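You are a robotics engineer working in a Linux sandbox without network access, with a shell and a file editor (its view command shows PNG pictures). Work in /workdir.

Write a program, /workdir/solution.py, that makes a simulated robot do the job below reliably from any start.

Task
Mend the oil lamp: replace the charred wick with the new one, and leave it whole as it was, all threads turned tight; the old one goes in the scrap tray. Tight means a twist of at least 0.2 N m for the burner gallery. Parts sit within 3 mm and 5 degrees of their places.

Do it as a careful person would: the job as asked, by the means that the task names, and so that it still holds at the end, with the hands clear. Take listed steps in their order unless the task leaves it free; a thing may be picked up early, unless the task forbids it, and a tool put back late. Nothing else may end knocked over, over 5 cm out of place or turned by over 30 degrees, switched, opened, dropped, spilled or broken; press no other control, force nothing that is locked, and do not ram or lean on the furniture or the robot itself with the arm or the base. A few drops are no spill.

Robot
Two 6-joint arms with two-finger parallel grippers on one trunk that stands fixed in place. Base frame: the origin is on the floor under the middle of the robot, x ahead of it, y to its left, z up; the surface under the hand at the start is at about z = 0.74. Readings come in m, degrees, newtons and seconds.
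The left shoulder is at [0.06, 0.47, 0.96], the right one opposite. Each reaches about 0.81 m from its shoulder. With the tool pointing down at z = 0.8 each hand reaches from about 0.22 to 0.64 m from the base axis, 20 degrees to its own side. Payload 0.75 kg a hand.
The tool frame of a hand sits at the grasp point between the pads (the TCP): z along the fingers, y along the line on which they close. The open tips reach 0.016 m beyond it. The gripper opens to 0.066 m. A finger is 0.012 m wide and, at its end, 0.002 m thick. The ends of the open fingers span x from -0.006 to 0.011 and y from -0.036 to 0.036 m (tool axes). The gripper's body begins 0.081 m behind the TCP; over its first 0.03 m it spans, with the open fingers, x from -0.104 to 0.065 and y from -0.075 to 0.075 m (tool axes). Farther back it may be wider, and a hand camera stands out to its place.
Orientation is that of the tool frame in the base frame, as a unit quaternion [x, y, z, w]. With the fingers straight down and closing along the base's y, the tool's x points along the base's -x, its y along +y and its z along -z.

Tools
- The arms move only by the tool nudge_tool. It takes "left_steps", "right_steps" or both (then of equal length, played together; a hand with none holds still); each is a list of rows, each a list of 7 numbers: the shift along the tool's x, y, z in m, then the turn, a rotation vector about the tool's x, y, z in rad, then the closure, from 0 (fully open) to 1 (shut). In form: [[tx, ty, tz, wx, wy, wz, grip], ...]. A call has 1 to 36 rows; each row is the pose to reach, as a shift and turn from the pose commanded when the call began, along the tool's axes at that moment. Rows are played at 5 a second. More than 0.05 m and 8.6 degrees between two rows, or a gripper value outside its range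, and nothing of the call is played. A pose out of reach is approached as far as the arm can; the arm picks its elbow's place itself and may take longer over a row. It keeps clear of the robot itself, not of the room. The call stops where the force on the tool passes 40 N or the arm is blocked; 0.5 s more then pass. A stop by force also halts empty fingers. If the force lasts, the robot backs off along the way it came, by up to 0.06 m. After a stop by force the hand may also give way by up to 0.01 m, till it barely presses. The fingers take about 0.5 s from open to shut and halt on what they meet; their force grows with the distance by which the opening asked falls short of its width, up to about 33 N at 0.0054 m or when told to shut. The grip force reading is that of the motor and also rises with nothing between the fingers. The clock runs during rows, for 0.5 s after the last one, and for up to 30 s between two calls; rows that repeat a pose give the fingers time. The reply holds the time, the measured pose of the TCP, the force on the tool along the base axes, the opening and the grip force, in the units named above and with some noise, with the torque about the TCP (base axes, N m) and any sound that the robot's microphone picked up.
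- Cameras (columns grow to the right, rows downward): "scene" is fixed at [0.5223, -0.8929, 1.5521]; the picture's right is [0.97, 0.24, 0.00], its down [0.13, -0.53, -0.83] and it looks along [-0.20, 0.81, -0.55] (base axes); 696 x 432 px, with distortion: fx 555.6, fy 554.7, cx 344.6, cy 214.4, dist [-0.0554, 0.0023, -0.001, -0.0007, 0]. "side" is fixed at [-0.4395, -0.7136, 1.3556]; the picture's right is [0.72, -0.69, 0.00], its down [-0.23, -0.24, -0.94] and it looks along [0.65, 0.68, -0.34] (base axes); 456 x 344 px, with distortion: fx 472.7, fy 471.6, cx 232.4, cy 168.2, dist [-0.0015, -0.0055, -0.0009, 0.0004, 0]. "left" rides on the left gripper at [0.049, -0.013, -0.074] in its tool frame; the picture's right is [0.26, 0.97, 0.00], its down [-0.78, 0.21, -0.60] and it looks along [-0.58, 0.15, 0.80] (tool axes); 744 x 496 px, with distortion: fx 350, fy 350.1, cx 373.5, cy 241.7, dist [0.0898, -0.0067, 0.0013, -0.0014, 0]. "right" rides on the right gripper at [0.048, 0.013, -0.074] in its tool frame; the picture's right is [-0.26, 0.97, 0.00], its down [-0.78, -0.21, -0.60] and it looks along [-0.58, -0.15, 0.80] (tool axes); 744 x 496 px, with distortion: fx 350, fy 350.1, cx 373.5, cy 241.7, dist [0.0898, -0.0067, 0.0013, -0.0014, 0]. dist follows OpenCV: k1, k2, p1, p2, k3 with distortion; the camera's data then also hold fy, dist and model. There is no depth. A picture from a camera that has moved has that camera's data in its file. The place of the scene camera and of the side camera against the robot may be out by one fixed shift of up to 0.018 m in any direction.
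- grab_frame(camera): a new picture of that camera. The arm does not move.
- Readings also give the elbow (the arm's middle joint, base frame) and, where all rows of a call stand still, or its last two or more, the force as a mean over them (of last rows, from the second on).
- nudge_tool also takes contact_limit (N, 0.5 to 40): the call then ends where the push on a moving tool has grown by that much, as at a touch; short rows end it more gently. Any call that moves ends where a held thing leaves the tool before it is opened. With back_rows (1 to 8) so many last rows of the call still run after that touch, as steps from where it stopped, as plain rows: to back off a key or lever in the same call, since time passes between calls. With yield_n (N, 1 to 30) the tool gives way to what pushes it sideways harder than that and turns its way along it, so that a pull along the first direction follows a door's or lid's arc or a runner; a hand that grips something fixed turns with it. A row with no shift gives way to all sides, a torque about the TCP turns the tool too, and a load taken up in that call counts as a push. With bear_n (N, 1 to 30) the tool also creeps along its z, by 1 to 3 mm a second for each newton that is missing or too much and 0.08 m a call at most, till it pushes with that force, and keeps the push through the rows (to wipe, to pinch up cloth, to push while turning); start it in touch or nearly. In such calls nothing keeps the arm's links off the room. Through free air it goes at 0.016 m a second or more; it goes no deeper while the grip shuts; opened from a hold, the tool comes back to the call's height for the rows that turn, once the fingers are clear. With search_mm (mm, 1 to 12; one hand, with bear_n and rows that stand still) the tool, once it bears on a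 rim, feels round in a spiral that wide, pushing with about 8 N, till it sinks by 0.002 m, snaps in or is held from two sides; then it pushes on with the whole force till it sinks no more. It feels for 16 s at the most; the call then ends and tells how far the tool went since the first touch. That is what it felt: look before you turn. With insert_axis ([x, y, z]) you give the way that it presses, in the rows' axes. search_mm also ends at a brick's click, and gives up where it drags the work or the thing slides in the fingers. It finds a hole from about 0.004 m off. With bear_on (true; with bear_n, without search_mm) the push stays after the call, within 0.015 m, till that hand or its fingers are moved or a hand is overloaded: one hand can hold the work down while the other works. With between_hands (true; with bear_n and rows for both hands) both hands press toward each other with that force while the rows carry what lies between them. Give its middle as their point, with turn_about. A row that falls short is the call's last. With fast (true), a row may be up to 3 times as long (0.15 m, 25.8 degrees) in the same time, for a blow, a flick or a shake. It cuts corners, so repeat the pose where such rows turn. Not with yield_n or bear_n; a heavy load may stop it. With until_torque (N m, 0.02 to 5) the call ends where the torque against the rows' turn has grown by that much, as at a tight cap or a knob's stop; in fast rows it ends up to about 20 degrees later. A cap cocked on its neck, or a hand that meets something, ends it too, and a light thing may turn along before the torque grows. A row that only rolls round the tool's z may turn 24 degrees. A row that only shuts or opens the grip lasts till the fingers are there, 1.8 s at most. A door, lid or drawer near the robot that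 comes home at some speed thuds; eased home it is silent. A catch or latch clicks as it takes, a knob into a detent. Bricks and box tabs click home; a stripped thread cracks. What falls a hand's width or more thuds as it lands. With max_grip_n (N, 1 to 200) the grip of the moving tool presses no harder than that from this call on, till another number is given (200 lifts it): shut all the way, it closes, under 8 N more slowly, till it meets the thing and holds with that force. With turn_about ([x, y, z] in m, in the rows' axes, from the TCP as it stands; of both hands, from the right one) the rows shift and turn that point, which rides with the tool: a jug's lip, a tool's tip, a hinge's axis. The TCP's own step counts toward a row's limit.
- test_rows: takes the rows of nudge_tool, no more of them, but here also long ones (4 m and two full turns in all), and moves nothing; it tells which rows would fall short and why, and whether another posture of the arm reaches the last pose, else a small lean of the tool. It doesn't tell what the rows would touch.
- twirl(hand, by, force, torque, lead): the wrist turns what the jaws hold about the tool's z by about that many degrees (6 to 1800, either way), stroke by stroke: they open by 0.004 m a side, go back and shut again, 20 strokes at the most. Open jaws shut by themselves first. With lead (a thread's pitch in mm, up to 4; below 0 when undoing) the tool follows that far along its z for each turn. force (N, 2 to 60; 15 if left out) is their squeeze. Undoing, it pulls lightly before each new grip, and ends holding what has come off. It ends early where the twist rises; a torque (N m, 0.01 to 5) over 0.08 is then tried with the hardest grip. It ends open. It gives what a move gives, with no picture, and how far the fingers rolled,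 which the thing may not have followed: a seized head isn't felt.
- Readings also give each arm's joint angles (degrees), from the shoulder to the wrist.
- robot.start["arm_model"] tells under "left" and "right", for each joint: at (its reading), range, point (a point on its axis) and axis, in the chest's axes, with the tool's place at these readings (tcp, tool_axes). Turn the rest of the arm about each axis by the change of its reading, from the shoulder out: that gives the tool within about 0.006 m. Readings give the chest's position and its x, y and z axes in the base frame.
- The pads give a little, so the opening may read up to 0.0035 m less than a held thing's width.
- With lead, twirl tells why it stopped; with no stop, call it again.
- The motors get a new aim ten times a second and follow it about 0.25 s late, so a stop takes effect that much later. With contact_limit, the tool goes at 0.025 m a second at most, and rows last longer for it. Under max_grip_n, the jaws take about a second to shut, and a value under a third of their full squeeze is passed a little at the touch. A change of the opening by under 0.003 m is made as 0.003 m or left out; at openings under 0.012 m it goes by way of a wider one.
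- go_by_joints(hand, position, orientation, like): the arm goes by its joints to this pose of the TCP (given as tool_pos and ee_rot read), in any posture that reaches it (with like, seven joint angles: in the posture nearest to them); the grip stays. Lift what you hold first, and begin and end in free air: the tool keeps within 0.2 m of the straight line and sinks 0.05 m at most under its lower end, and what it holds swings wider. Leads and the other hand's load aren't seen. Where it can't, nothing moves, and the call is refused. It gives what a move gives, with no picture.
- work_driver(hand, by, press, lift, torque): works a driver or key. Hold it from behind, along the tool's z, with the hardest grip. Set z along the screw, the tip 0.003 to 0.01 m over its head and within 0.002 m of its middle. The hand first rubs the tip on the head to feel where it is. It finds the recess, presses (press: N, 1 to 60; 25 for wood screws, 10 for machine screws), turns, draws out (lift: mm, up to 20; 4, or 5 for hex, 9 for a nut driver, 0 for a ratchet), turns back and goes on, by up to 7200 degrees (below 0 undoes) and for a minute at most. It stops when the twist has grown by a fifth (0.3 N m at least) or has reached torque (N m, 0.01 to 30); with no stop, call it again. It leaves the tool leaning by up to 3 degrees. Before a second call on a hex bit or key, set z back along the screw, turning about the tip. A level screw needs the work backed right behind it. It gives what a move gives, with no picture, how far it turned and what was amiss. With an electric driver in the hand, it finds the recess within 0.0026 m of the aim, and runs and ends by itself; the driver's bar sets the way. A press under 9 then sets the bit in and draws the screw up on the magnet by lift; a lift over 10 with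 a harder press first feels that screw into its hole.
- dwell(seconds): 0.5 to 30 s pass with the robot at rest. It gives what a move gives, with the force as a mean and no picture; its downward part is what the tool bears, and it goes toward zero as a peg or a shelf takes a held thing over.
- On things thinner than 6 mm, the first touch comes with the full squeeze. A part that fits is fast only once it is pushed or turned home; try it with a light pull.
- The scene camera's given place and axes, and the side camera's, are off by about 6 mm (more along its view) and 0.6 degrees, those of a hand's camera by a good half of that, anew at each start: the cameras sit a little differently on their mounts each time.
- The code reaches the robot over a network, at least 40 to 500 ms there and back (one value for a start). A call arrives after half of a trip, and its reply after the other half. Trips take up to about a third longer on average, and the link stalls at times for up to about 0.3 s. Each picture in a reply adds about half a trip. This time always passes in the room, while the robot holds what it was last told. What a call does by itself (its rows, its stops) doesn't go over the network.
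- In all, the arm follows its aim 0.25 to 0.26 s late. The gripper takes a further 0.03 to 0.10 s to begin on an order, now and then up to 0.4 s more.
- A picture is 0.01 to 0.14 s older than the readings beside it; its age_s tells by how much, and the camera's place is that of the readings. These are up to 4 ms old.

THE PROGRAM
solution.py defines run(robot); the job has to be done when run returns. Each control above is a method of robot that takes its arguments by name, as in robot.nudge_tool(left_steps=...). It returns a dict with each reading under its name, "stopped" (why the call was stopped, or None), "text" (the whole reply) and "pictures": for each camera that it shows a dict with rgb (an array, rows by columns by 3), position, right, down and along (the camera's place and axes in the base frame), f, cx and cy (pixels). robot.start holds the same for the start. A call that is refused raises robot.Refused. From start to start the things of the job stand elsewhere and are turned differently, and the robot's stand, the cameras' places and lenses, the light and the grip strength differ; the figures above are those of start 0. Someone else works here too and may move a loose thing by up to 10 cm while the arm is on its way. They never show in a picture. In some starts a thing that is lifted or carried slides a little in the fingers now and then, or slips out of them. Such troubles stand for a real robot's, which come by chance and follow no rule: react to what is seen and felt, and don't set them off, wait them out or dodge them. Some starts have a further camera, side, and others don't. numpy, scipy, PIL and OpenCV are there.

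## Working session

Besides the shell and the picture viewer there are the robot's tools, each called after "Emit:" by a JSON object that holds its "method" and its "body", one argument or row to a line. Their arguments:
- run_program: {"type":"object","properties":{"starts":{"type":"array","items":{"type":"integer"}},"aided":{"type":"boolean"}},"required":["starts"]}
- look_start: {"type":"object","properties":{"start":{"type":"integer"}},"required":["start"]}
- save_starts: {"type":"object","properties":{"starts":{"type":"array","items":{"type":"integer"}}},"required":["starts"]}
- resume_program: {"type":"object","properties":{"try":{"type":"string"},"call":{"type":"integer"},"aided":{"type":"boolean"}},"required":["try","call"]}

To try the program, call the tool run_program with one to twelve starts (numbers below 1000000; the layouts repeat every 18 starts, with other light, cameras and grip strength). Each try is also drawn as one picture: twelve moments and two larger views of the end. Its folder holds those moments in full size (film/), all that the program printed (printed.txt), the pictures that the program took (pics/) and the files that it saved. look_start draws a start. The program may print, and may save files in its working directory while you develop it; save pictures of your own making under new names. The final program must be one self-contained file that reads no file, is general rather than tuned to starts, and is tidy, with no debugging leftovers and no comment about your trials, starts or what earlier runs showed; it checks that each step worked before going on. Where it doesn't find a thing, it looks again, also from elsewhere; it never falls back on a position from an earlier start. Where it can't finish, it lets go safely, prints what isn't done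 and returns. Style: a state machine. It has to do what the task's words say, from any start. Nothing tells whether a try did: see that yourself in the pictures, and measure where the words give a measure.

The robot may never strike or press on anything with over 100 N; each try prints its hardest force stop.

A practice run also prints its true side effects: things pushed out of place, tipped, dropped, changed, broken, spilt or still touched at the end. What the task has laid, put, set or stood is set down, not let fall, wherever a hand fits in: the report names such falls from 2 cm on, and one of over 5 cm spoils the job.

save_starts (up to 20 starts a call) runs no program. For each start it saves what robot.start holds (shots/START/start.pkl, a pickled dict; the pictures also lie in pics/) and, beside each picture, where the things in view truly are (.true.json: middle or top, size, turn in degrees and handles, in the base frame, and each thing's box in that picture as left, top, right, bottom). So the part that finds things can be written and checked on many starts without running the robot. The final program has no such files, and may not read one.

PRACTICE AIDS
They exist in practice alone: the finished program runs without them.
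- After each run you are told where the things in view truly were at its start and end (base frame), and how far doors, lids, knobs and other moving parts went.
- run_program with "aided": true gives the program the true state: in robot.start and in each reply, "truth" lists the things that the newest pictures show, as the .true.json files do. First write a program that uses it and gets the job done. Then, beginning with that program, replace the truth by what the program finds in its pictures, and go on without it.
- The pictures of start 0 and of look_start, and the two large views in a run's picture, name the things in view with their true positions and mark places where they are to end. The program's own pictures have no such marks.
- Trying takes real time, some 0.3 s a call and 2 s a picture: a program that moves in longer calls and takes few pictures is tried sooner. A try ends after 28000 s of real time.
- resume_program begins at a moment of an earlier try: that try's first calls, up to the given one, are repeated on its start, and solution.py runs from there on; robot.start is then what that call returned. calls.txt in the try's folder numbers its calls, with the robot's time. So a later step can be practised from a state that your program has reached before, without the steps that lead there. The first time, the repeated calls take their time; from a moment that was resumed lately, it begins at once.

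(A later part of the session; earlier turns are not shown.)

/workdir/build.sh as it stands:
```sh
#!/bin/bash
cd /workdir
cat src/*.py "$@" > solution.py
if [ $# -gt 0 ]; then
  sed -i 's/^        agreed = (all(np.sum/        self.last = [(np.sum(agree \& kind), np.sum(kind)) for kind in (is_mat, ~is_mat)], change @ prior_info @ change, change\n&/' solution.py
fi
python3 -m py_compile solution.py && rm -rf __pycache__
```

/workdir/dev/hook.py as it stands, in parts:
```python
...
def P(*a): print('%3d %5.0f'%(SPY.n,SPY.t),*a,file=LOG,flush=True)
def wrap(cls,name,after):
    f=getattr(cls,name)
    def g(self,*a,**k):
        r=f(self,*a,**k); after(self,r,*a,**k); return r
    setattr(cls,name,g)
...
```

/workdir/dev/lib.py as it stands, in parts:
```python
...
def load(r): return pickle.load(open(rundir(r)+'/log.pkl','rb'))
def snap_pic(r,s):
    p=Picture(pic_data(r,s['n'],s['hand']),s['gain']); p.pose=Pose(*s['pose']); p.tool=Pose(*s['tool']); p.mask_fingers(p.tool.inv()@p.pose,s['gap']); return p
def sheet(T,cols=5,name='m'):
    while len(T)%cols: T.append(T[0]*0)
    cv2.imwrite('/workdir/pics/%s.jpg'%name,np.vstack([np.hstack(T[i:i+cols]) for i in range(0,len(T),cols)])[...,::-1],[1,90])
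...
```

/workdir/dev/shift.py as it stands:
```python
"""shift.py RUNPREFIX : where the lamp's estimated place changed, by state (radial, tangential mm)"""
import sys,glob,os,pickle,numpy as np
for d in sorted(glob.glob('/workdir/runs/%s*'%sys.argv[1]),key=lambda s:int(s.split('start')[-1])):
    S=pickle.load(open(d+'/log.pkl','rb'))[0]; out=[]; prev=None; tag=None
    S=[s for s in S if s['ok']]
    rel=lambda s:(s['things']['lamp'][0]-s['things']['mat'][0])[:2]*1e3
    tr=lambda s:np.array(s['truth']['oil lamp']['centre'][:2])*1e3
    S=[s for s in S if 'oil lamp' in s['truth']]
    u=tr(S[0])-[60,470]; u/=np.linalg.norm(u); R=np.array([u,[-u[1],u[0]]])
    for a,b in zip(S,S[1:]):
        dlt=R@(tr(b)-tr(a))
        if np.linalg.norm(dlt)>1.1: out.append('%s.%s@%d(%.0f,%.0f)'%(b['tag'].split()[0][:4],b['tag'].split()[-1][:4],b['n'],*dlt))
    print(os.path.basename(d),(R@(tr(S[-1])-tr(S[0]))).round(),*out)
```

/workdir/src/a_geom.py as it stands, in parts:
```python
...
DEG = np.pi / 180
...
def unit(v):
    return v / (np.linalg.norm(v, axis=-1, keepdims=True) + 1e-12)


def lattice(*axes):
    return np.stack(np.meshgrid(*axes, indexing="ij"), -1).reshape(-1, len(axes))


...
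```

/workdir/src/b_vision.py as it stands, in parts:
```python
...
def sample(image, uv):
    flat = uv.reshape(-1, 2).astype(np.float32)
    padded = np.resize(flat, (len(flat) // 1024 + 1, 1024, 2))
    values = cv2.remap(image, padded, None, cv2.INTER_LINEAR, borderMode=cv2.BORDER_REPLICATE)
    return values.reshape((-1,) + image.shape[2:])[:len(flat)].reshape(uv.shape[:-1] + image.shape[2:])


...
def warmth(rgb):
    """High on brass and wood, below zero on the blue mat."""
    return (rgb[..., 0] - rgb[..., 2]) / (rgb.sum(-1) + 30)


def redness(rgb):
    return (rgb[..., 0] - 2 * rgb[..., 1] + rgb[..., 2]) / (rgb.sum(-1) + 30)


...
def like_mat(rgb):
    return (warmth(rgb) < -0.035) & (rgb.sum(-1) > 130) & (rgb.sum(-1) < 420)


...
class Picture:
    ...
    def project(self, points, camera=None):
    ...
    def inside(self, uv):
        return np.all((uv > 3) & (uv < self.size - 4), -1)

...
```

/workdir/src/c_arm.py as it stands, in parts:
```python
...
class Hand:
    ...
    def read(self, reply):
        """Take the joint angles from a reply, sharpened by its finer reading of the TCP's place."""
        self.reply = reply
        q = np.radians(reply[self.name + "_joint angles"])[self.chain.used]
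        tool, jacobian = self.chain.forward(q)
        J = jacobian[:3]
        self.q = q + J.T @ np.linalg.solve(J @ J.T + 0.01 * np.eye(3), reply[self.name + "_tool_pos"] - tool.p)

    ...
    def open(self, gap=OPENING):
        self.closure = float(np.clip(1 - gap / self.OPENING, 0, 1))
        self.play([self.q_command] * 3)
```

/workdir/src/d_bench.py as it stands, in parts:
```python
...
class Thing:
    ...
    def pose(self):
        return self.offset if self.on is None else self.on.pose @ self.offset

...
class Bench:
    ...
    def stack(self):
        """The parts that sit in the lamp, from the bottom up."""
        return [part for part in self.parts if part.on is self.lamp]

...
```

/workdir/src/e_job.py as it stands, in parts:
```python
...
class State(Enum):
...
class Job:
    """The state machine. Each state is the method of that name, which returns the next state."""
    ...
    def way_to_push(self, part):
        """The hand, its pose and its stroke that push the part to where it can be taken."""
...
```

```bash
cd /workdir; cat > dev/x7.py <<'EOF'

# ---- dev only: push each fallen part, and the new wick, once before it is taken
PUSHED=set()
_choose=Job.choose
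def _pushing(j):
    st=_choose(j); p=j.part
    if st is State.GRASP and p.on is j.bench.mat and p not in PUSHED and (not p.pose.upright or p is j.bench.new_wick):
        PUSHED.add(p)
        try: j.way_to_push(p)
        except Trouble: return st
        P('FORCED PUSH',p.name,'mid',p.middle*1e3,'tilt %.0f'%(p.pose.tilt/DEG)); return State.PUSH
    return st
_pushing.__name__='choose'; Job.choose=_pushing
wrap(Job,'way_to_push',lambda j,r,p:P('   way_to_push',r[0].name,'start',r[1].p*1e3,'step',r[2]*1e3))
EOF
cat > /tmp/cfg.py <<'EOF'

DROP_SEED=5
DROP_P={('chimney',True):0.25,('chimney',False):0.1,('burner gallery',True):0.1,('burner gallery',False):0.1,('flame spreader',True):0.35,('wick tube',True):0.35,('charred wick',True):0.35,('new wick',False):0.35,('wick tube',False):0.2,('flame spreader',False):0.2}
EOF
./build.sh dev/hook.py /tmp/cfg.py dev/x6.py dev/x7.py
```

```text
(no output)
```

Emit:
{"method": "run_program", "body": {
  "starts": [66,67,68,69,70,71],
  "aided": true
}}

```text
start 66: the program ran to its end; ended at 1015 s after 498 calls; force stops 0; side effects: none; picture: runs/031_start66/film.png
truly, at the start (base frame, m): new wick middle [0.289, -0.011, 0.772], turned -152.0 degrees; wick tube middle [0.36, 0.125, 0.862], turned -90.0 degrees; flame spreader middle [0.36, 0.125, 0.882], turned -90.0 degrees; lamp chimney middle [0.36, 0.125, 0.926], turned -90.0 degrees; burner gallery middle [0.36, 0.125, 0.856], turned -90.0 degrees; charred wick middle [0.36, 0.125, 0.864], turned -90.0 degrees; lamp scrap top [0.39, -0.125, 0.756], turned -90.0 degrees; oil lamp middle [0.36, 0.125, 0.816], turned -90.0 degrees; scrap tray middle [0.39, -0.125, 0.761], turned -90.0 degrees; parts board middle [0.32, 0.125, 0.746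], turned -90.0 degrees; leaflet middle [0.589, 0.136, 0.873], turned -92.0 degrees
truly, at the end (base frame, m): new wick middle [0.358, 0.125, 0.864], turned -157.0 degrees; wick tube middle [0.359, 0.124, 0.862], turned -91.0 degrees; flame spreader middle [0.358, 0.124, 0.882], turned -80.0 degrees; lamp chimney middle [0.358, 0.124, 0.926], turned -93.0 degrees; burner gallery middle [0.358, 0.124, 0.856], turned 13.0 degrees; charred wick middle [0.398, -0.125, 0.776], turned -121.0 degrees; lamp scrap top [0.39, -0.125, 0.756], turned -90.0 degrees; oil lamp middle [0.358, 0.124, 0.816], turned -92.0 degrees; scrap tray middle [0.39, -0.125, 0.761], turned -90.0 degrees; parts board middle [0.32, 0.125, 0.746], turned -90.0 degrees
DROPPED flame spreader call 271
insert: the left arm was stopped: the held thing left the tool
DROPPED chimney call 457
lift: the left arm was stopped: the held thing left the tool
calls 498 time 1015.3 cpu 84

start 67: the program ran to its end; ended at 629 s after 309 calls; force stops 0; side effects: none; picture: runs/031_start67/film.png
truly, at the start (base frame, m): new wick middle [0.338, -0.011, 0.772], turned -99.0 degrees; wick tube middle [0.36, 0.125, 0.862], turned -90.0 degrees; flame spreader middle [0.36, 0.125, 0.882], turned -90.0 degrees; lamp chimney middle [0.36, 0.125, 0.926], turned -90.0 degrees; burner gallery middle [0.36, 0.125, 0.856], turned -90.0 degrees; charred wick middle [0.36, 0.125, 0.864], turned -90.0 degrees; lamp scrap top [0.39, -0.125, 0.756], turned -90.0 degrees; oil lamp middle [0.36, 0.125, 0.816], turned -90.0 degrees; scrap tray middle [0.39, -0.125, 0.761], turned -90.0 degrees; parts board middle [0.32, 0.125, 0.746], turned -90.0 degrees; leaflet middle [0.593, 0.177,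 0.873], turned -92.0 degrees
truly, at the end (base frame, m): new wick middle [0.36, 0.125, 0.864], turned -94.0 degrees; wick tube middle [0.221, 0.155, 0.767], turned -117.0 degrees; flame spreader middle [0.365, 0.362, 0.768], turned -60.0 degrees; lamp chimney middle [0.405, 0.243, 0.822], turned -73.0 degrees; burner gallery middle [0.303, 0.303, 0.768], turned -1.0 degrees; charred wick middle [0.391, -0.126, 0.776], turned -102.0 degrees; lamp scrap top [0.39, -0.125, 0.756], turned -90.0 degrees; oil lamp middle [0.36, 0.125, 0.816], turned -90.0 degrees; parts board middle [0.32, 0.125, 0.746], turned -90.0 degrees; scrap tray middle [0.39, -0.125, 0.761], turned -90.0 degrees
push: neither hand can take the new wick
DROPPED chimney call 42
lift: the left arm was stopped: the held thing left the tool
grasp: the wick tube is not where it was
push: neither hand can take the wick tube
push: neither hand can take the wick tube
push: neither hand can take the wick tube
push: neither hand can take the wick tube
not done: the wick tube is not in its place
not done: the flame spreader is not in its place
not done: the burner gallery is not in its place
not done: the chimney is not in its place
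calls 309 time 628.9 cpu 81

start 68: the program ran to its end; ended at 867 s after 454 calls; force stops 0; side effects: none; picture: runs/031_start68/film.png
truly, at the start (base frame, m): new wick middle [0.395, -0.025, 0.772], turned 18.0 degrees; wick tube middle [0.41, 0.125, 0.862], turned -90.0 degrees; flame spreader middle [0.41, 0.125, 0.882], turned -90.0 degrees; lamp chimney middle [0.41, 0.125, 0.926], turned -90.0 degrees; burner gallery middle [0.41, 0.125, 0.856], turned -90.0 degrees; charred wick middle [0.41, 0.125, 0.864], turned -90.0 degrees; lamp scrap top [0.44, -0.125, 0.756], turned -90.0 degrees; oil lamp middle [0.41, 0.125, 0.816], turned -90.0 degrees; scrap tray middle [0.44, -0.125, 0.761], turned -90.0 degrees; parts board middle [0.37, 0.125, 0.746], turned -90.0 degrees; leaflet middle [0.648, 0.141, 0.873], turned -89.0 degrees
truly, at the end (base frame, m): new wick middle [0.41, 0.125, 0.864], turned -79.0 degrees; wick tube middle [0.41, 0.125, 0.862], turned -91.0 degrees; flame spreader middle [0.41, 0.125, 0.882], turned -90.0 degrees; lamp chimney middle [0.41, 0.125, 0.926], turned -89.0 degrees; burner gallery middle [0.41, 0.125, 0.856], turned 17.0 degrees; charred wick middle [0.442, -0.126, 0.776], turned -101.0 degrees; lamp scrap top [0.44, -0.125, 0.756], turned -90.0 degrees; oil lamp middle [0.41, 0.125, 0.816], turned -90.0 degrees; parts board middle [0.37, 0.125, 0.746], turned -90.0 degrees
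push: neither hand can take the new wick
DROPPED charred wick call 178
lift: the left arm was stopped: the held thing left the tool
DROPPED new wick call 245
insert: the left arm was stopped: the held thing left the tool
calls 454 time 866.9 cpu 50

start 69: the program ran to its end; ended at 1906 s after 596 calls; force stops 0; side effects: none; picture: runs/031_start69/film.png
truly, at the start (base frame, m): new wick middle [0.359, -0.021, 0.772], turned -134.0 degrees; wick tube middle [0.36, 0.125, 0.862], turned -90.0 degrees; flame spreader middle [0.36, 0.125, 0.882], turned -90.0 degrees; lamp chimney middle [0.36, 0.125, 0.926], turned -90.0 degrees; burner gallery middle [0.36, 0.125, 0.856], turned -90.0 degrees; charred wick middle [0.36, 0.125, 0.864], turned -90.0 degrees; lamp scrap top [0.39, -0.125, 0.756], turned -90.0 degrees; oil lamp middle [0.36, 0.125, 0.816], turned -90.0 degrees; scrap tray middle [0.39, -0.125, 0.761], turned -90.0 degrees; parts board middle [0.32, 0.125, 0.746], turned -90.0 degrees; leaflet middle [0.587, 0.146, 0.873], turned -90.0 degrees
truly, at the end (base frame, m): new wick middle [0.476, 0.117, 0.765], turned -95.0 degrees; wick tube middle [0.362, 0.364, 0.767], turned -31.0 degrees; flame spreader middle [0.289, 0.228, 0.768], turned -72.0 degrees; lamp chimney middle [0.409, 0.242, 0.822], turned -74.0 degrees; burner gallery middle [0.305, 0.305, 0.768], turned 86.0 degrees; charred wick middle [0.392, -0.124, 0.776], turned -88.0 degrees; lamp scrap top [0.39, -0.125, 0.756], turned -90.0 degrees; oil lamp middle [0.36, 0.125, 0.816], turned -90.0 degrees; parts board middle [0.32, 0.125, 0.746], turned -90.0 degrees; scrap tray middle [0.39, -0.125, 0.761], turned -90.0 degrees
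DROPPED new wick call 218
insert: the left arm was stopped: the held thing left the tool
search: the new wick is not found
search: the new wick is not found
search: the new wick is not found
search: the new wick is not found
not done: the new wick is not in its place
not done: the wick tube is not in its place
not done: the flame spreader is not in its place
not done: the burner gallery is not in its place
not done: the chimney is not in its place
calls 596 time 1905.8 cpu 697

start 70: the program ran to its end; ended at 597 s after 269 calls; force stops 0; side effects: none; picture: runs/031_start70/film.png
truly, at the start (base frame, m): new wick middle [0.34, -0.051, 0.772], turned 127.0 degrees; wick tube middle [0.41, 0.075, 0.862], turned -90.0 degrees; flame spreader middle [0.41, 0.075, 0.882], turned -90.0 degrees; lamp chimney middle [0.41, 0.075, 0.926], turned -90.0 degrees; burner gallery middle [0.41, 0.075, 0.856], turned -90.0 degrees; charred wick middle [0.41, 0.075, 0.864], turned -90.0 degrees; lamp scrap top [0.443, -0.128, 0.756], turned 97.0 degrees; scrap tray middle [0.443, -0.128, 0.761], turned 97.0 degrees; oil lamp middle [0.41, 0.075, 0.816], turned -90.0 degrees; parts board middle [0.37, 0.075, 0.746], turned -90.0 degrees; leaflet middle [0.643, 0.063, 0.873], turned -88.0 degrees
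truly, at the end (base frame, m): new wick middle [0.34, -0.051, 0.772], turned 127.0 degrees; wick tube middle [0.41, 0.076, 0.862], turned -90.0 degrees; flame spreader middle [0.48, 0.308, 0.768], turned 75.0 degrees; lamp chimney middle [0.276, 0.103, 0.822], turned -101.0 degrees; burner gallery middle [0.28, 0.343, 0.768], turned -13.0 degrees; charred wick middle [0.41, 0.076, 0.864], turned -90.0 degrees; lamp scrap top [0.443, -0.128, 0.756], turned 97.0 degrees
DROPPED flame spreader call 121
set_down: the left arm was stopped: the held thing left the tool
grasp: the flame spreader is not in the fingers
grasp: the flame spreader is not in the fingers
grasp: the flame spreader is not where it was
grasp: the flame spreader is not in the fingers
grasp: the flame spreader is not in the fingers
not done: the charred wick is not in its place
not done: the new wick is not in its place
not done: the flame spreader is not in its place
not done: the burner gallery is not in its place
not done: the chimney is not in its place
calls 269 time 597.2 cpu 55

start 71: the program ran to its end; ended at 919 s after 488 calls; force stops 0; side effects: none; picture: runs/031_start71/film.png
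truly, at the start (base frame, m): new wick middle [0.391, 0.026, 0.772], turned 16.0 degrees; wick tube middle [0.41, 0.175, 0.862], turned -90.0 degrees; flame spreader middle [0.41, 0.175, 0.882], turned -90.0 degrees; lamp chimney middle [0.41, 0.175, 0.926], turned -90.0 degrees; burner gallery middle [0.41, 0.175, 0.856], turned -90.0 degrees; charred wick middle [0.41, 0.175, 0.864], turned -90.0 degrees; lamp scrap top [0.44, -0.075, 0.756], turned -90.0 degrees; oil lamp middle [0.41, 0.175, 0.816], turned -90.0 degrees; scrap tray middle [0.44, -0.075, 0.761], turned -90.0 degrees; parts board middle [0.37, 0.175, 0.746], turned -90.0 degrees; leaflet middle [0.63, 0.175, 0.873], turned -90.0 degrees
truly, at the end (base frame, m): new wick middle [0.407, 0.177, 0.864], turned 75.0 degrees; wick tube middle [0.408, 0.177, 0.862], turned -104.0 degrees; flame spreader middle [0.407, 0.178, 0.882], turned -90.0 degrees; lamp chimney middle [0.407, 0.179, 0.926], turned -89.0 degrees; burner gallery middle [0.407, 0.178, 0.856], turned 19.0 degrees; charred wick middle [0.44, -0.073, 0.776], turned -104.0 degrees; lamp scrap top [0.44, -0.075, 0.756], turned -90.0 degrees; oil lamp middle [0.407, 0.178, 0.816], turned -89.0 degrees; parts board middle [0.37, 0.175, 0.746], turned -90.0 degrees
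DROPPED flame spreader call 126
lift: the left arm was stopped: the held thing left the tool
DROPPED new wick call 243
insert: the left arm was stopped: the held thing left the tool
DROPPED wick tube call 307
insert: the left arm was stopped: the held thing left the tool
calls 488 time 918.6 cpu 43
```

```bash
cd /workdir; python3 dev/rec.py 031 12 | cut -c1-330; grep -h "FORCED\|way_to_push" runs/031*/log.txt | cut -c1-140
```

```text
# 031_start66

271 !! the left arm was stopped: the held thing left the tool') true(260, 203, 764, 74) |search spre l0 loc 0 mid [258 199 762] tilt 73 q0.84 |push spre l75 gap0.0 |search spre l75 loc 0 mid [299 212 763] tilt 74 q0.86 |grasp spre l75 q0.63 gap30.4 |lift spre l75 q0.67 |set_down spre l75 
457 !! the left arm was stopped: the held thing left the tool') true(408, 247, 822, 0) |search chim l0 loc 0 mid [406 241 822] tilt 0 |grasp chim l0 q0.76 gap37.6 |lift chim l0 q0.76 |insert chim l0 q0.73 q0.75 q0.77 q0.82 |finish chim l0
# 031_start67

16 !! neither hand can take the new wick') true(338, -11, 772, 0) |search wick l0 loc 0 - loc 0 mid [338 -11 772] tilt 0 |grasp chim l0 q0.76 gap37.9 |lift chim l0 
42 !! the left arm was stopped: the held thing left the tool') true(361, 125, 926, 0) |search chim l0 loc 0 mid [361 125 926] tilt 0 |grasp chim l0 q0.79 gap38.2 |lift chim l0 q0.76 |set_down chim l0 q0.80 q0.80 |grasp gall l0 q0.94 gap55.8 |unscrew gall l0 
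264 !! the wick tube is not where it was') true(221, 155, 767, 0) |search tube l0 loc 0 - loc 0 mid [221 155 767] tilt 0 |grasp tube l10 q0.84 |push tube l10 
275 !! neither hand can take the wick tube') true(221, 155, 767, 0) |search tube l10 loc 1 mid [221 155 767] tilt 0 |grasp tube l10 q0.83 |push tube l10 
284 !! neither hand can take the wick tube') true(221, 155, 767, 0) |search tube l10 loc 1 mid [221 155 767] tilt 0 |grasp tube l10 q0.84 |push tube l10 
293 !! neither hand can take the wick tube') true(221, 155, 767, 0) |search tube l10 loc 1 mid [221 155 767] tilt 0 |grasp tube l10 q0.86 |push tube l10 
302 !! neither hand can take the wick tube') true(221, 155, 767, 0) |finish tube l10
# 031_start68

14 !! neither hand can take the new wick') true(395, -25, 772, 0) |search wick l0 loc 0 mid [534 57 769] tilt 100 q0.19 q0.12 loc 1 mid [410 -13 772] tilt 0 |grasp chim l0 q0.73 gap37.5 |lift chim l0 q0.73 |set_down chim l0 q0.77 q0.77 |grasp gall l0 q0.88 gap55.8 |unscrew gall l0 
178 !! the left arm was stopped: the held thing left the tool') true(410, 124, 864, 0) |search wick l36 loc 0 mid [421 136 863] tilt 0 |grasp wick l36 q0.64 gap27.3 |lift wick l36 q0.80 |set_down wick l36 q0.88 q0.67 |push wick l10 gap0.0 |search wick l10 
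245 !! the left arm was stopped: the held thing left the tool') true(416, 29, 772, 0) |search wick l20 loc 1 mid [429 41 771] tilt 0 |grasp wick l10 q0.76 gap27.9 |lift wick l10 q0.75 |insert wick l10 q0.75 q0.73 q0.72 q0.68 |grasp tube l0 q0.86 gap33.6 |lift tube l0
# 031_start69

218 !! the left arm was stopped: the held thing left the tool') true(476, 117, 765, 70) |search wick l10 loc 0 - loc 0 - loc 0 - loc 0 - loc 0 - loc 0 - loc 0 - loc 0 - loc 0 - loc 0 - loc 0 - loc 0 - loc 0 - loc 0 - loc 0 - loc 0 - loc 0 - loc 0 - loc 0 - loc 0 - 
309 !! the new wick is not found') true(476, 117, 765, 70) |search wick l10 loc 0 - loc 0 - loc 0 - loc 0 - loc 0 - loc 0 - loc 0 - loc 0 - loc 0 - loc 0 - loc 0 - loc 0 - loc 0 - loc 0 - loc 0 - loc 0 mid [506 258 758] tilt 101 q0.25 q0.28 loc 0 - loc 0 - loc 0 - loc 0 - 
404 !! the new wick is not found') true(476, 117, 765, 70) |search wick l10 loc 0 - loc 0 - loc 0 - loc 0 - loc 0 - loc 0 - loc 0 - loc 0 - loc 0 - loc 0 - loc 0 - loc 0 - loc 0 - loc 0 - loc 0 - loc 0 mid [505 268 755] tilt 92 q0.30 q0.21 loc 0 - loc 0 - loc 0 - loc 0 - 
495 !! the new wick is not found') true(476, 117, 765, 70) |search wick l10 loc 0 - loc 0 - loc 0 - loc 0 - loc 0 - loc 0 - loc 0 - loc 0 - loc 0 - loc 0 - loc 0 - loc 0 - loc 0 - loc 0 - loc 0 - loc 0 mid [503 267 756] tilt 97 q0.28 q0.15 loc 0 - loc 0 - loc 0 - loc 0 - 
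590 !! the new wick is not found') true(476, 117, 765, 70) |finish wick l10
# 031_start70

121 !! the left arm was stopped: the held thing left the tool') true(391, 220, 775, 141) |search spre l0 loc 0 - loc 0 mid [392 226 761] tilt 68 q0.61 |grasp chim l0 q0.82 gap38.0 |lift chim l0 q0.76 |set_down chim l0 q0.82 q0.89 |grasp gall l0 q0.78 gap55.3 |lift gall l0 
198 !! the flame spreader is not in the fingers') true(435, 221, 768, 180) |search spre l135 loc 0 mid [432 226 768] tilt 178 q0.78 |grasp spre l135 q0.76 gap14.2 
215 !! the flame spreader is not in the fingers') true(437, 220, 768, 180) |search spre l135 loc 0 mid [434 226 768] tilt 178 q0.79 |grasp spre l135 q0.09 loc 0 - 
226 !! the flame spreader is not where it was') true(478, 309, 768, 180) |search spre l135 loc 0 mid [474 316 768] tilt 179 q0.82 |grasp spre l135 q0.78 gap14.2 
244 !! the flame spreader is not in the fingers') true(479, 309, 768, 180) |search spre l135 loc 0 mid [476 314 768] tilt 179 q0.80 |grasp spre l135 q0.80 gap14.2 
263 !! the flame spreader is not in the fingers') true(480, 308, 768, 180) |finish spre l135
# 031_start71

126 !! the left arm was stopped: the held thing left the tool') true(409, 176, 882, 0) |search spre l0 loc 0 mid [403 169 882] tilt 0 |grasp spre l0 q0.80 gap29.7 |lift spre l0 q0.79 |set_down spre l0 q0.88 q0.87 |grasp tube l0 q0.83 gap33.5 |loosen tube l0 
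243 !! the left arm was stopped: the held thing left the tool') true(414, 93, 772, 0) |search wick l0 loc 0 mid [407 86 771] tilt 0 |grasp wick l-10 q0.83 gap28.0 |lift wick l-10 q0.68 |insert wick l-10 q0.61 q0.62 q0.68 q0.65 |grasp tube l0 q0.90 gap33.5 |lift tube l0 
307 !! the left arm was stopped: the held thing left the tool') true(415, 410, 767, 0) |search tube l0 loc 0 mid [413 402 767] tilt 0 |grasp tube l0 q0.93 gap33.5 |lift tube l0 q0.79 |insert tube l0 q0.69 q0.77 q0.66 q0.82 |grasp spre l0 q0.85 gap30.0 |lift spre l0
177   357    way_to_push left start [257.01 -17.91 774.40] step [50.00  0.00  0.00]
177   357 FORCED PUSH new wick mid [285.80 -15.08 772.04] tilt 0
177   357    way_to_push left start [257.01 -17.91 774.40] step [50.00  0.00  0.00]
280   542    way_to_push left start [227.35 187.42 774.46] step [46.98 17.10  0.00]
280   542 FORCED PUSH flame spreader mid [258.82 199.21 762.23] tilt 73
280   542    way_to_push left start [227.35 187.42 774.46] step [46.98 17.10  0.00]
216   429    way_to_push left start [301.74 -13.48 774.40] step [50.00  0.00  0.00]
216   429 FORCED PUSH new wick mid [338.28 -10.77 772.00] tilt 0
216   429    way_to_push left start [301.74 -13.48 774.40] step [50.00  0.00  0.00]
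211   417    way_to_push left start [378.30 -11.44 774.46] step [50.00  0.00  0.00]
211   417 FORCED PUSH new wick mid [409.82 -13.69 772.00] tilt 0
211   417    way_to_push left start [378.30 -11.44 774.46] step [50.00  0.00  0.00]
186   356    way_to_push left start [324.76 -25.94 774.40] step [50.00  0.00  0.00]
186   356 FORCED PUSH new wick mid [361.23 -23.28 772.01] tilt 0
186   356    way_to_push left start [324.76 -25.94 774.40] step [50.00  0.00  0.00]
176   376    way_to_push left start [358.19 224.73 774.40] step [50.00  0.00  0.00]
176   376 FORCED PUSH flame spreader mid [391.99 226.61 761.02] tilt 69
176   376    way_to_push left start [358.19 224.73 774.40] step [50.00  0.00  0.00]
213   415    way_to_push left start [346.93  16.46 774.40] step [50.00  0.00  0.00]
213   415 FORCED PUSH new wick mid [383.21  19.01 772.03] tilt 0
213   415    way_to_push left start [346.93  16.46 774.40] step [50.00  0.00  0.00]
```

```bash
cd /workdir; W=150 dev/lg 031_start67 264 284 | grep -v " go z\|cal ok" | head -30; W=190 dev/lg 031_start68 9 16 | grep -v " go z\|cal ok"; python3 - <<'EOF'
exec(open('/workdir/dev/lib.py').read())
S,log,st=load('031_start67'); T=[]
for s in S:
    if s['n'] in range(266,280):
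        p=snap_pic('031_start67',s); im=np.clip(p.rgb,0,255).astype(np.uint8).copy()
        for z in (0.845,0.80,0.752):
            for u,v in p.project(np.c_[np.full(60,.195),np.linspace(-.1,.4,60),np.full(60,z)]): cv2.circle(im,(int(u),int(v)),1,(255,0,255) if z>.82 else (0,255,0),-1)
        T.append((255*(im[::-1,::-1]/255)**0.6).astype(np.uint8)); print(s['n'],s['pose'][0])
sheet([cv2.resize(t,None,fx=.8,fy=.8) for t in T[:4]],2)
EOF
```

```text
264 511 fit wick tube q 0.06 d [0.86 0.15 0.06] axis [0.10 -0.13] rel lamp [-87.98 104.21 -0.46] err [51.02 74.21 -0.46] tilt 0
264 511 locate wick tube best q 0.38 None true [221.00 155.00 767.00] 0
264 511 spot wick tube False False
264 511 !! Trouble('the wick tube is not where it was')
265 511 WHERE [('new wick', 360, 125, 864, 0), ('wick tube', 221, 155, 767, 0), ('flame spreader', 365, 362, 768, 0), ('lamp chimney', 405, 243, 822, 
265 511 == recover wick tube left lean 0 -> lamp
269 520 == search wick tube left lean 0 -> lamp
271 523 locate wick tube best q 0.58 None true [221.00 155.00 767.00] 0
271 523 spot wick tube False False
273 530 locate wick tube best q 0.98 mid [221.79 155.72 767.46] tilt 0 true [221.00 155.00 767.00] 0
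273 530 spot wick tube True [221.79 155.71 751.96]
273 530 == choose left lean 0 -> lamp
273 530 == grasp wick tube left lean 10 -> lamp
275 538 fit wick tube q 0.84 d [-0.42 -0.08 -0.50] axis [0.04 -0.01] rel lamp [-139.62 30.38 -0.54] err [-0.62 0.38 -0.54] tilt 0
275 538 == choose left lean 10 -> lamp
275 538 == push wick tube left lean 10 -> lamp
275 538 !! Trouble('neither hand can take the wick tube')
276 538 WHERE [('new wick', 360, 125, 864, 0), ('wick tube', 221, 155, 767, 0), ('flame spreader', 365, 362, 768, 0), ('lamp chimney', 405, 243, 822, 
276 538 == recover wick tube left lean 10 -> lamp
280 548 == search wick tube left lean 10 -> lamp
282 554 locate wick tube best q 1.00 mid [221.72 155.75 767.44] tilt 0 true [221.00 155.00 767.00] 0
282 554 spot wick tube True [221.72 155.74 751.94]
282 554 == choose left lean 10 -> lamp
282 554 == grasp wick tube left lean 10 -> lamp
284 561 fit wick tube q 0.83 d [-0.27 0.05 -0.41] axis [0.02 0.02] rel lamp [-139.54 30.53 -0.47] err [-0.54 0.53 -0.47] tilt 0
284 561 == choose left lean 10 -> lamp
284 561 == push wick tube left lean 10 -> lamp
284 561 !! Trouble('neither hand can take the wick tube')
 12 28 spot scrap tray False False
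 14 32 spot scrap tray True [458.00 -110.00 752.00]
 14 32 locate new wick best q 0.63 mid [579.94 41.06 756.85] tilt 99 true [395.00 -25.00 772.00] 0
 14 32 spot new wick True [589.79 58.16 760.09]
 14 32 == choose left lean 0 -> None
 14 32 == push new wick left lean 0 -> None
 14 32 !! Trouble('neither hand can take the new wick')
 15 32 WHERE [('new wick', 395, -25, 772, 0), ('wick tube', 410, 125, 862, 0), ('flame spreader', 410, 125, 882, 0), ('lamp chimney', 410, 125, 926, 0), ('burner gallery', 410, 125, 856, 0),
 15 32 == recover new wick left lean 0 -> None
271 [ 0.19  0.30  1.03]
273 [ 0.15  0.28  1.03]
275 [ 0.27  0.18  0.88]
```

View /workdir/pics/m.jpg

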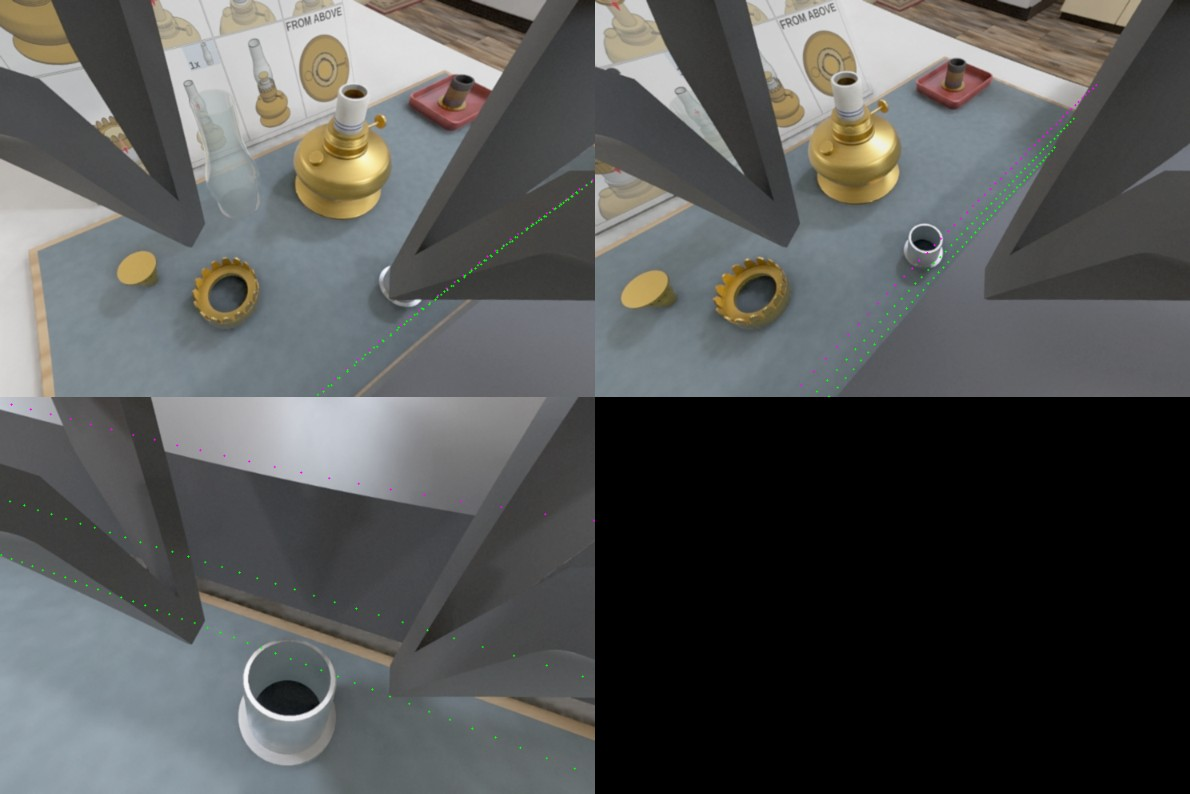

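```bash
cd /workdir; cat > /tmp/st.py <<'EOF'
exec(open('/workdir/dev/lib.py').read())
X=np.arange(.14,.215,.001); Z=np.arange(.77,.88,.001)
G=lattice(X,Z); ys=np.linspace(-.15,.45,40)
for r in ('031_start67','030_start55','030_start60','028_start43','027_start37','031_start66'):
    S,log,st=load(r); tot=np.zeros(len(G)); n=0
    for s in S:
        if not s['ok'] or (s['n']>15 and not s['tag'].startswith(('search','grasp'))) : continue
        p=snap_pic(r,s)
        pts=np.stack([np.broadcast_to(G[:,:1],(len(G),40)),np.broadcast_to(ys,(len(G),40)),np.broadcast_to(G[:,1:],(len(G),40))],-1)
        uv=p.project(pts); al=unit(p.project(pts+[0,1e-4,0])-uv); nm=np.stack([al[...,1],-al[...,0]],-1)
        ok=p.inside(uv)&(sample(p.fingers,uv)<.5)&((pts-p.pose.p)@p.pose.R[:,2]>.03)
        if ok.mean()<.1: continue
        a,b=sample(p.rgb,uv+1.5*nm),sample(p.rgb,uv-1.5*nm); c=np.linalg.norm(a-b,axis=-1)
        dark=lambda v:(abs(warmth(v))<.07)&(v.mean(-1)<130)&~like_mat(v)
        tot+=(np.minimum(c/15,1)*ok*(dark(a)|dark(b))).sum(1); n+=1
    i=np.argsort(-tot)[:3]; print(r,n,G[i].tolist().__repr__()[:0],np.round(G[i]*1e3).tolist(),tot[i].round())
EOF
timeout 500 python3 /tmp/st.py
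```

```text
031_start67 16  [[178.0, 771.0], [178.0, 772.0], [179.0, 773.0]] [ 96.00  93.00  93.00]
030_start55 6  [[171.0, 771.0], [171.0, 770.0], [171.0, 772.0]] [ 55.00  55.00  54.00]
030_start60 3  [[214.0, 770.0], [214.0, 771.0], [214.0, 772.0]] [ 29.00  29.00  28.00]
028_start43 12  [[178.0, 783.0], [177.0, 771.0], [177.0, 770.0]] [ 71.00  71.00  70.00]
027_start37 7  [[172.0, 774.0], [171.0, 771.0], [172.0, 773.0]] [ 69.00  66.00  65.00]
031_start66 12  [[174.0, 771.0], [174.0, 770.0], [175.0, 771.0]] [ 86.00  85.00  84.00]
```

```bash
cd /workdir; cat > /tmp/st.py <<'EOF'
exec(open('/workdir/dev/lib.py').read())
X=np.arange(.15,.205,.0005); Z=np.arange(.795,.865,.0005)
G=lattice(X,Z); ys=np.linspace(-.05,.4,40); T=[]
for r in ('031_start67','028_start43','027_start37','031_start66','030_start57','028_start49'):
    S,log,st=load(r); tot=np.zeros(len(G)); n=0
    for s in S:
        if not s['ok'] or (s['n']>15 and not s['tag'].startswith(('search','grasp'))) : continue
        p=snap_pic(r,s)
        pts=np.stack([np.broadcast_to(G[:,:1],(len(G),40)),np.broadcast_to(ys,(len(G),40)),np.broadcast_to(G[:,1:],(len(G),40))],-1)
        uv=p.project(pts); al=unit(p.project(pts+[0,1e-4,0])-uv); nm=np.stack([al[...,1],-al[...,0]],-1)
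        nm*=np.sign(np.sum(nm*(p.project(pts+[1e-4,0,0])-uv),-1))[...,None]
        ok=p.inside(uv)&(sample(p.fingers,uv)<.5)&((pts-p.pose.p)@p.pose.R[:,2]>.03)
        if ok.mean()<.1: continue
        a,b=sample(p.rgb,uv+1.5*nm),sample(p.rgb,uv-1.5*nm); c=np.linalg.norm(a-b,axis=-1)
        neutral=lambda v:(abs(warmth(v))<.05)&(abs(redness(v))<.03)&(warmth(v)>-.05)
        tot+=(np.minimum(c/15,1)*ok*neutral(b)*neutral(sample(p.rgb,uv-8*nm))*(warmth(a)<.05)).sum(1); n+=1
    i=np.argsort(-tot)[:3]; print(r,n,np.round(G[i]*1e3,1).tolist(),tot[i].round())
    T.append(np.repeat((255*tot/tot.max()).astype(np.uint8).reshape(len(X),len(Z)).T[::-1,:,None],3,2).repeat(2,0).repeat(2,1))
sheet(T,6)
EOF
timeout 500 python3 /tmp/st.py
```

```text
031_start67 17 [[177.5, 834.5], [177.5, 835.0], [178.0, 835.0]] [ 137.00  133.00  132.00]
028_start43 12 [[171.5, 834.0], [171.0, 833.5], [171.5, 834.5]] [ 71.00  71.00  71.00]
027_start37 6 [[171.0, 836.0], [171.0, 835.5], [171.5, 836.0]] [ 55.00  54.00  53.00]
031_start66 12 [[175.5, 835.0], [175.0, 834.0], [175.5, 835.5]] [ 55.00  55.00  54.00]
030_start57 8 [[179.5, 836.0], [179.5, 835.5], [176.0, 819.5]] [ 53.00  53.00  53.00]
028_start49 8 [[178.5, 835.5], [178.0, 834.5], [178.5, 835.0]] [ 64.00  63.00  63.00]
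```

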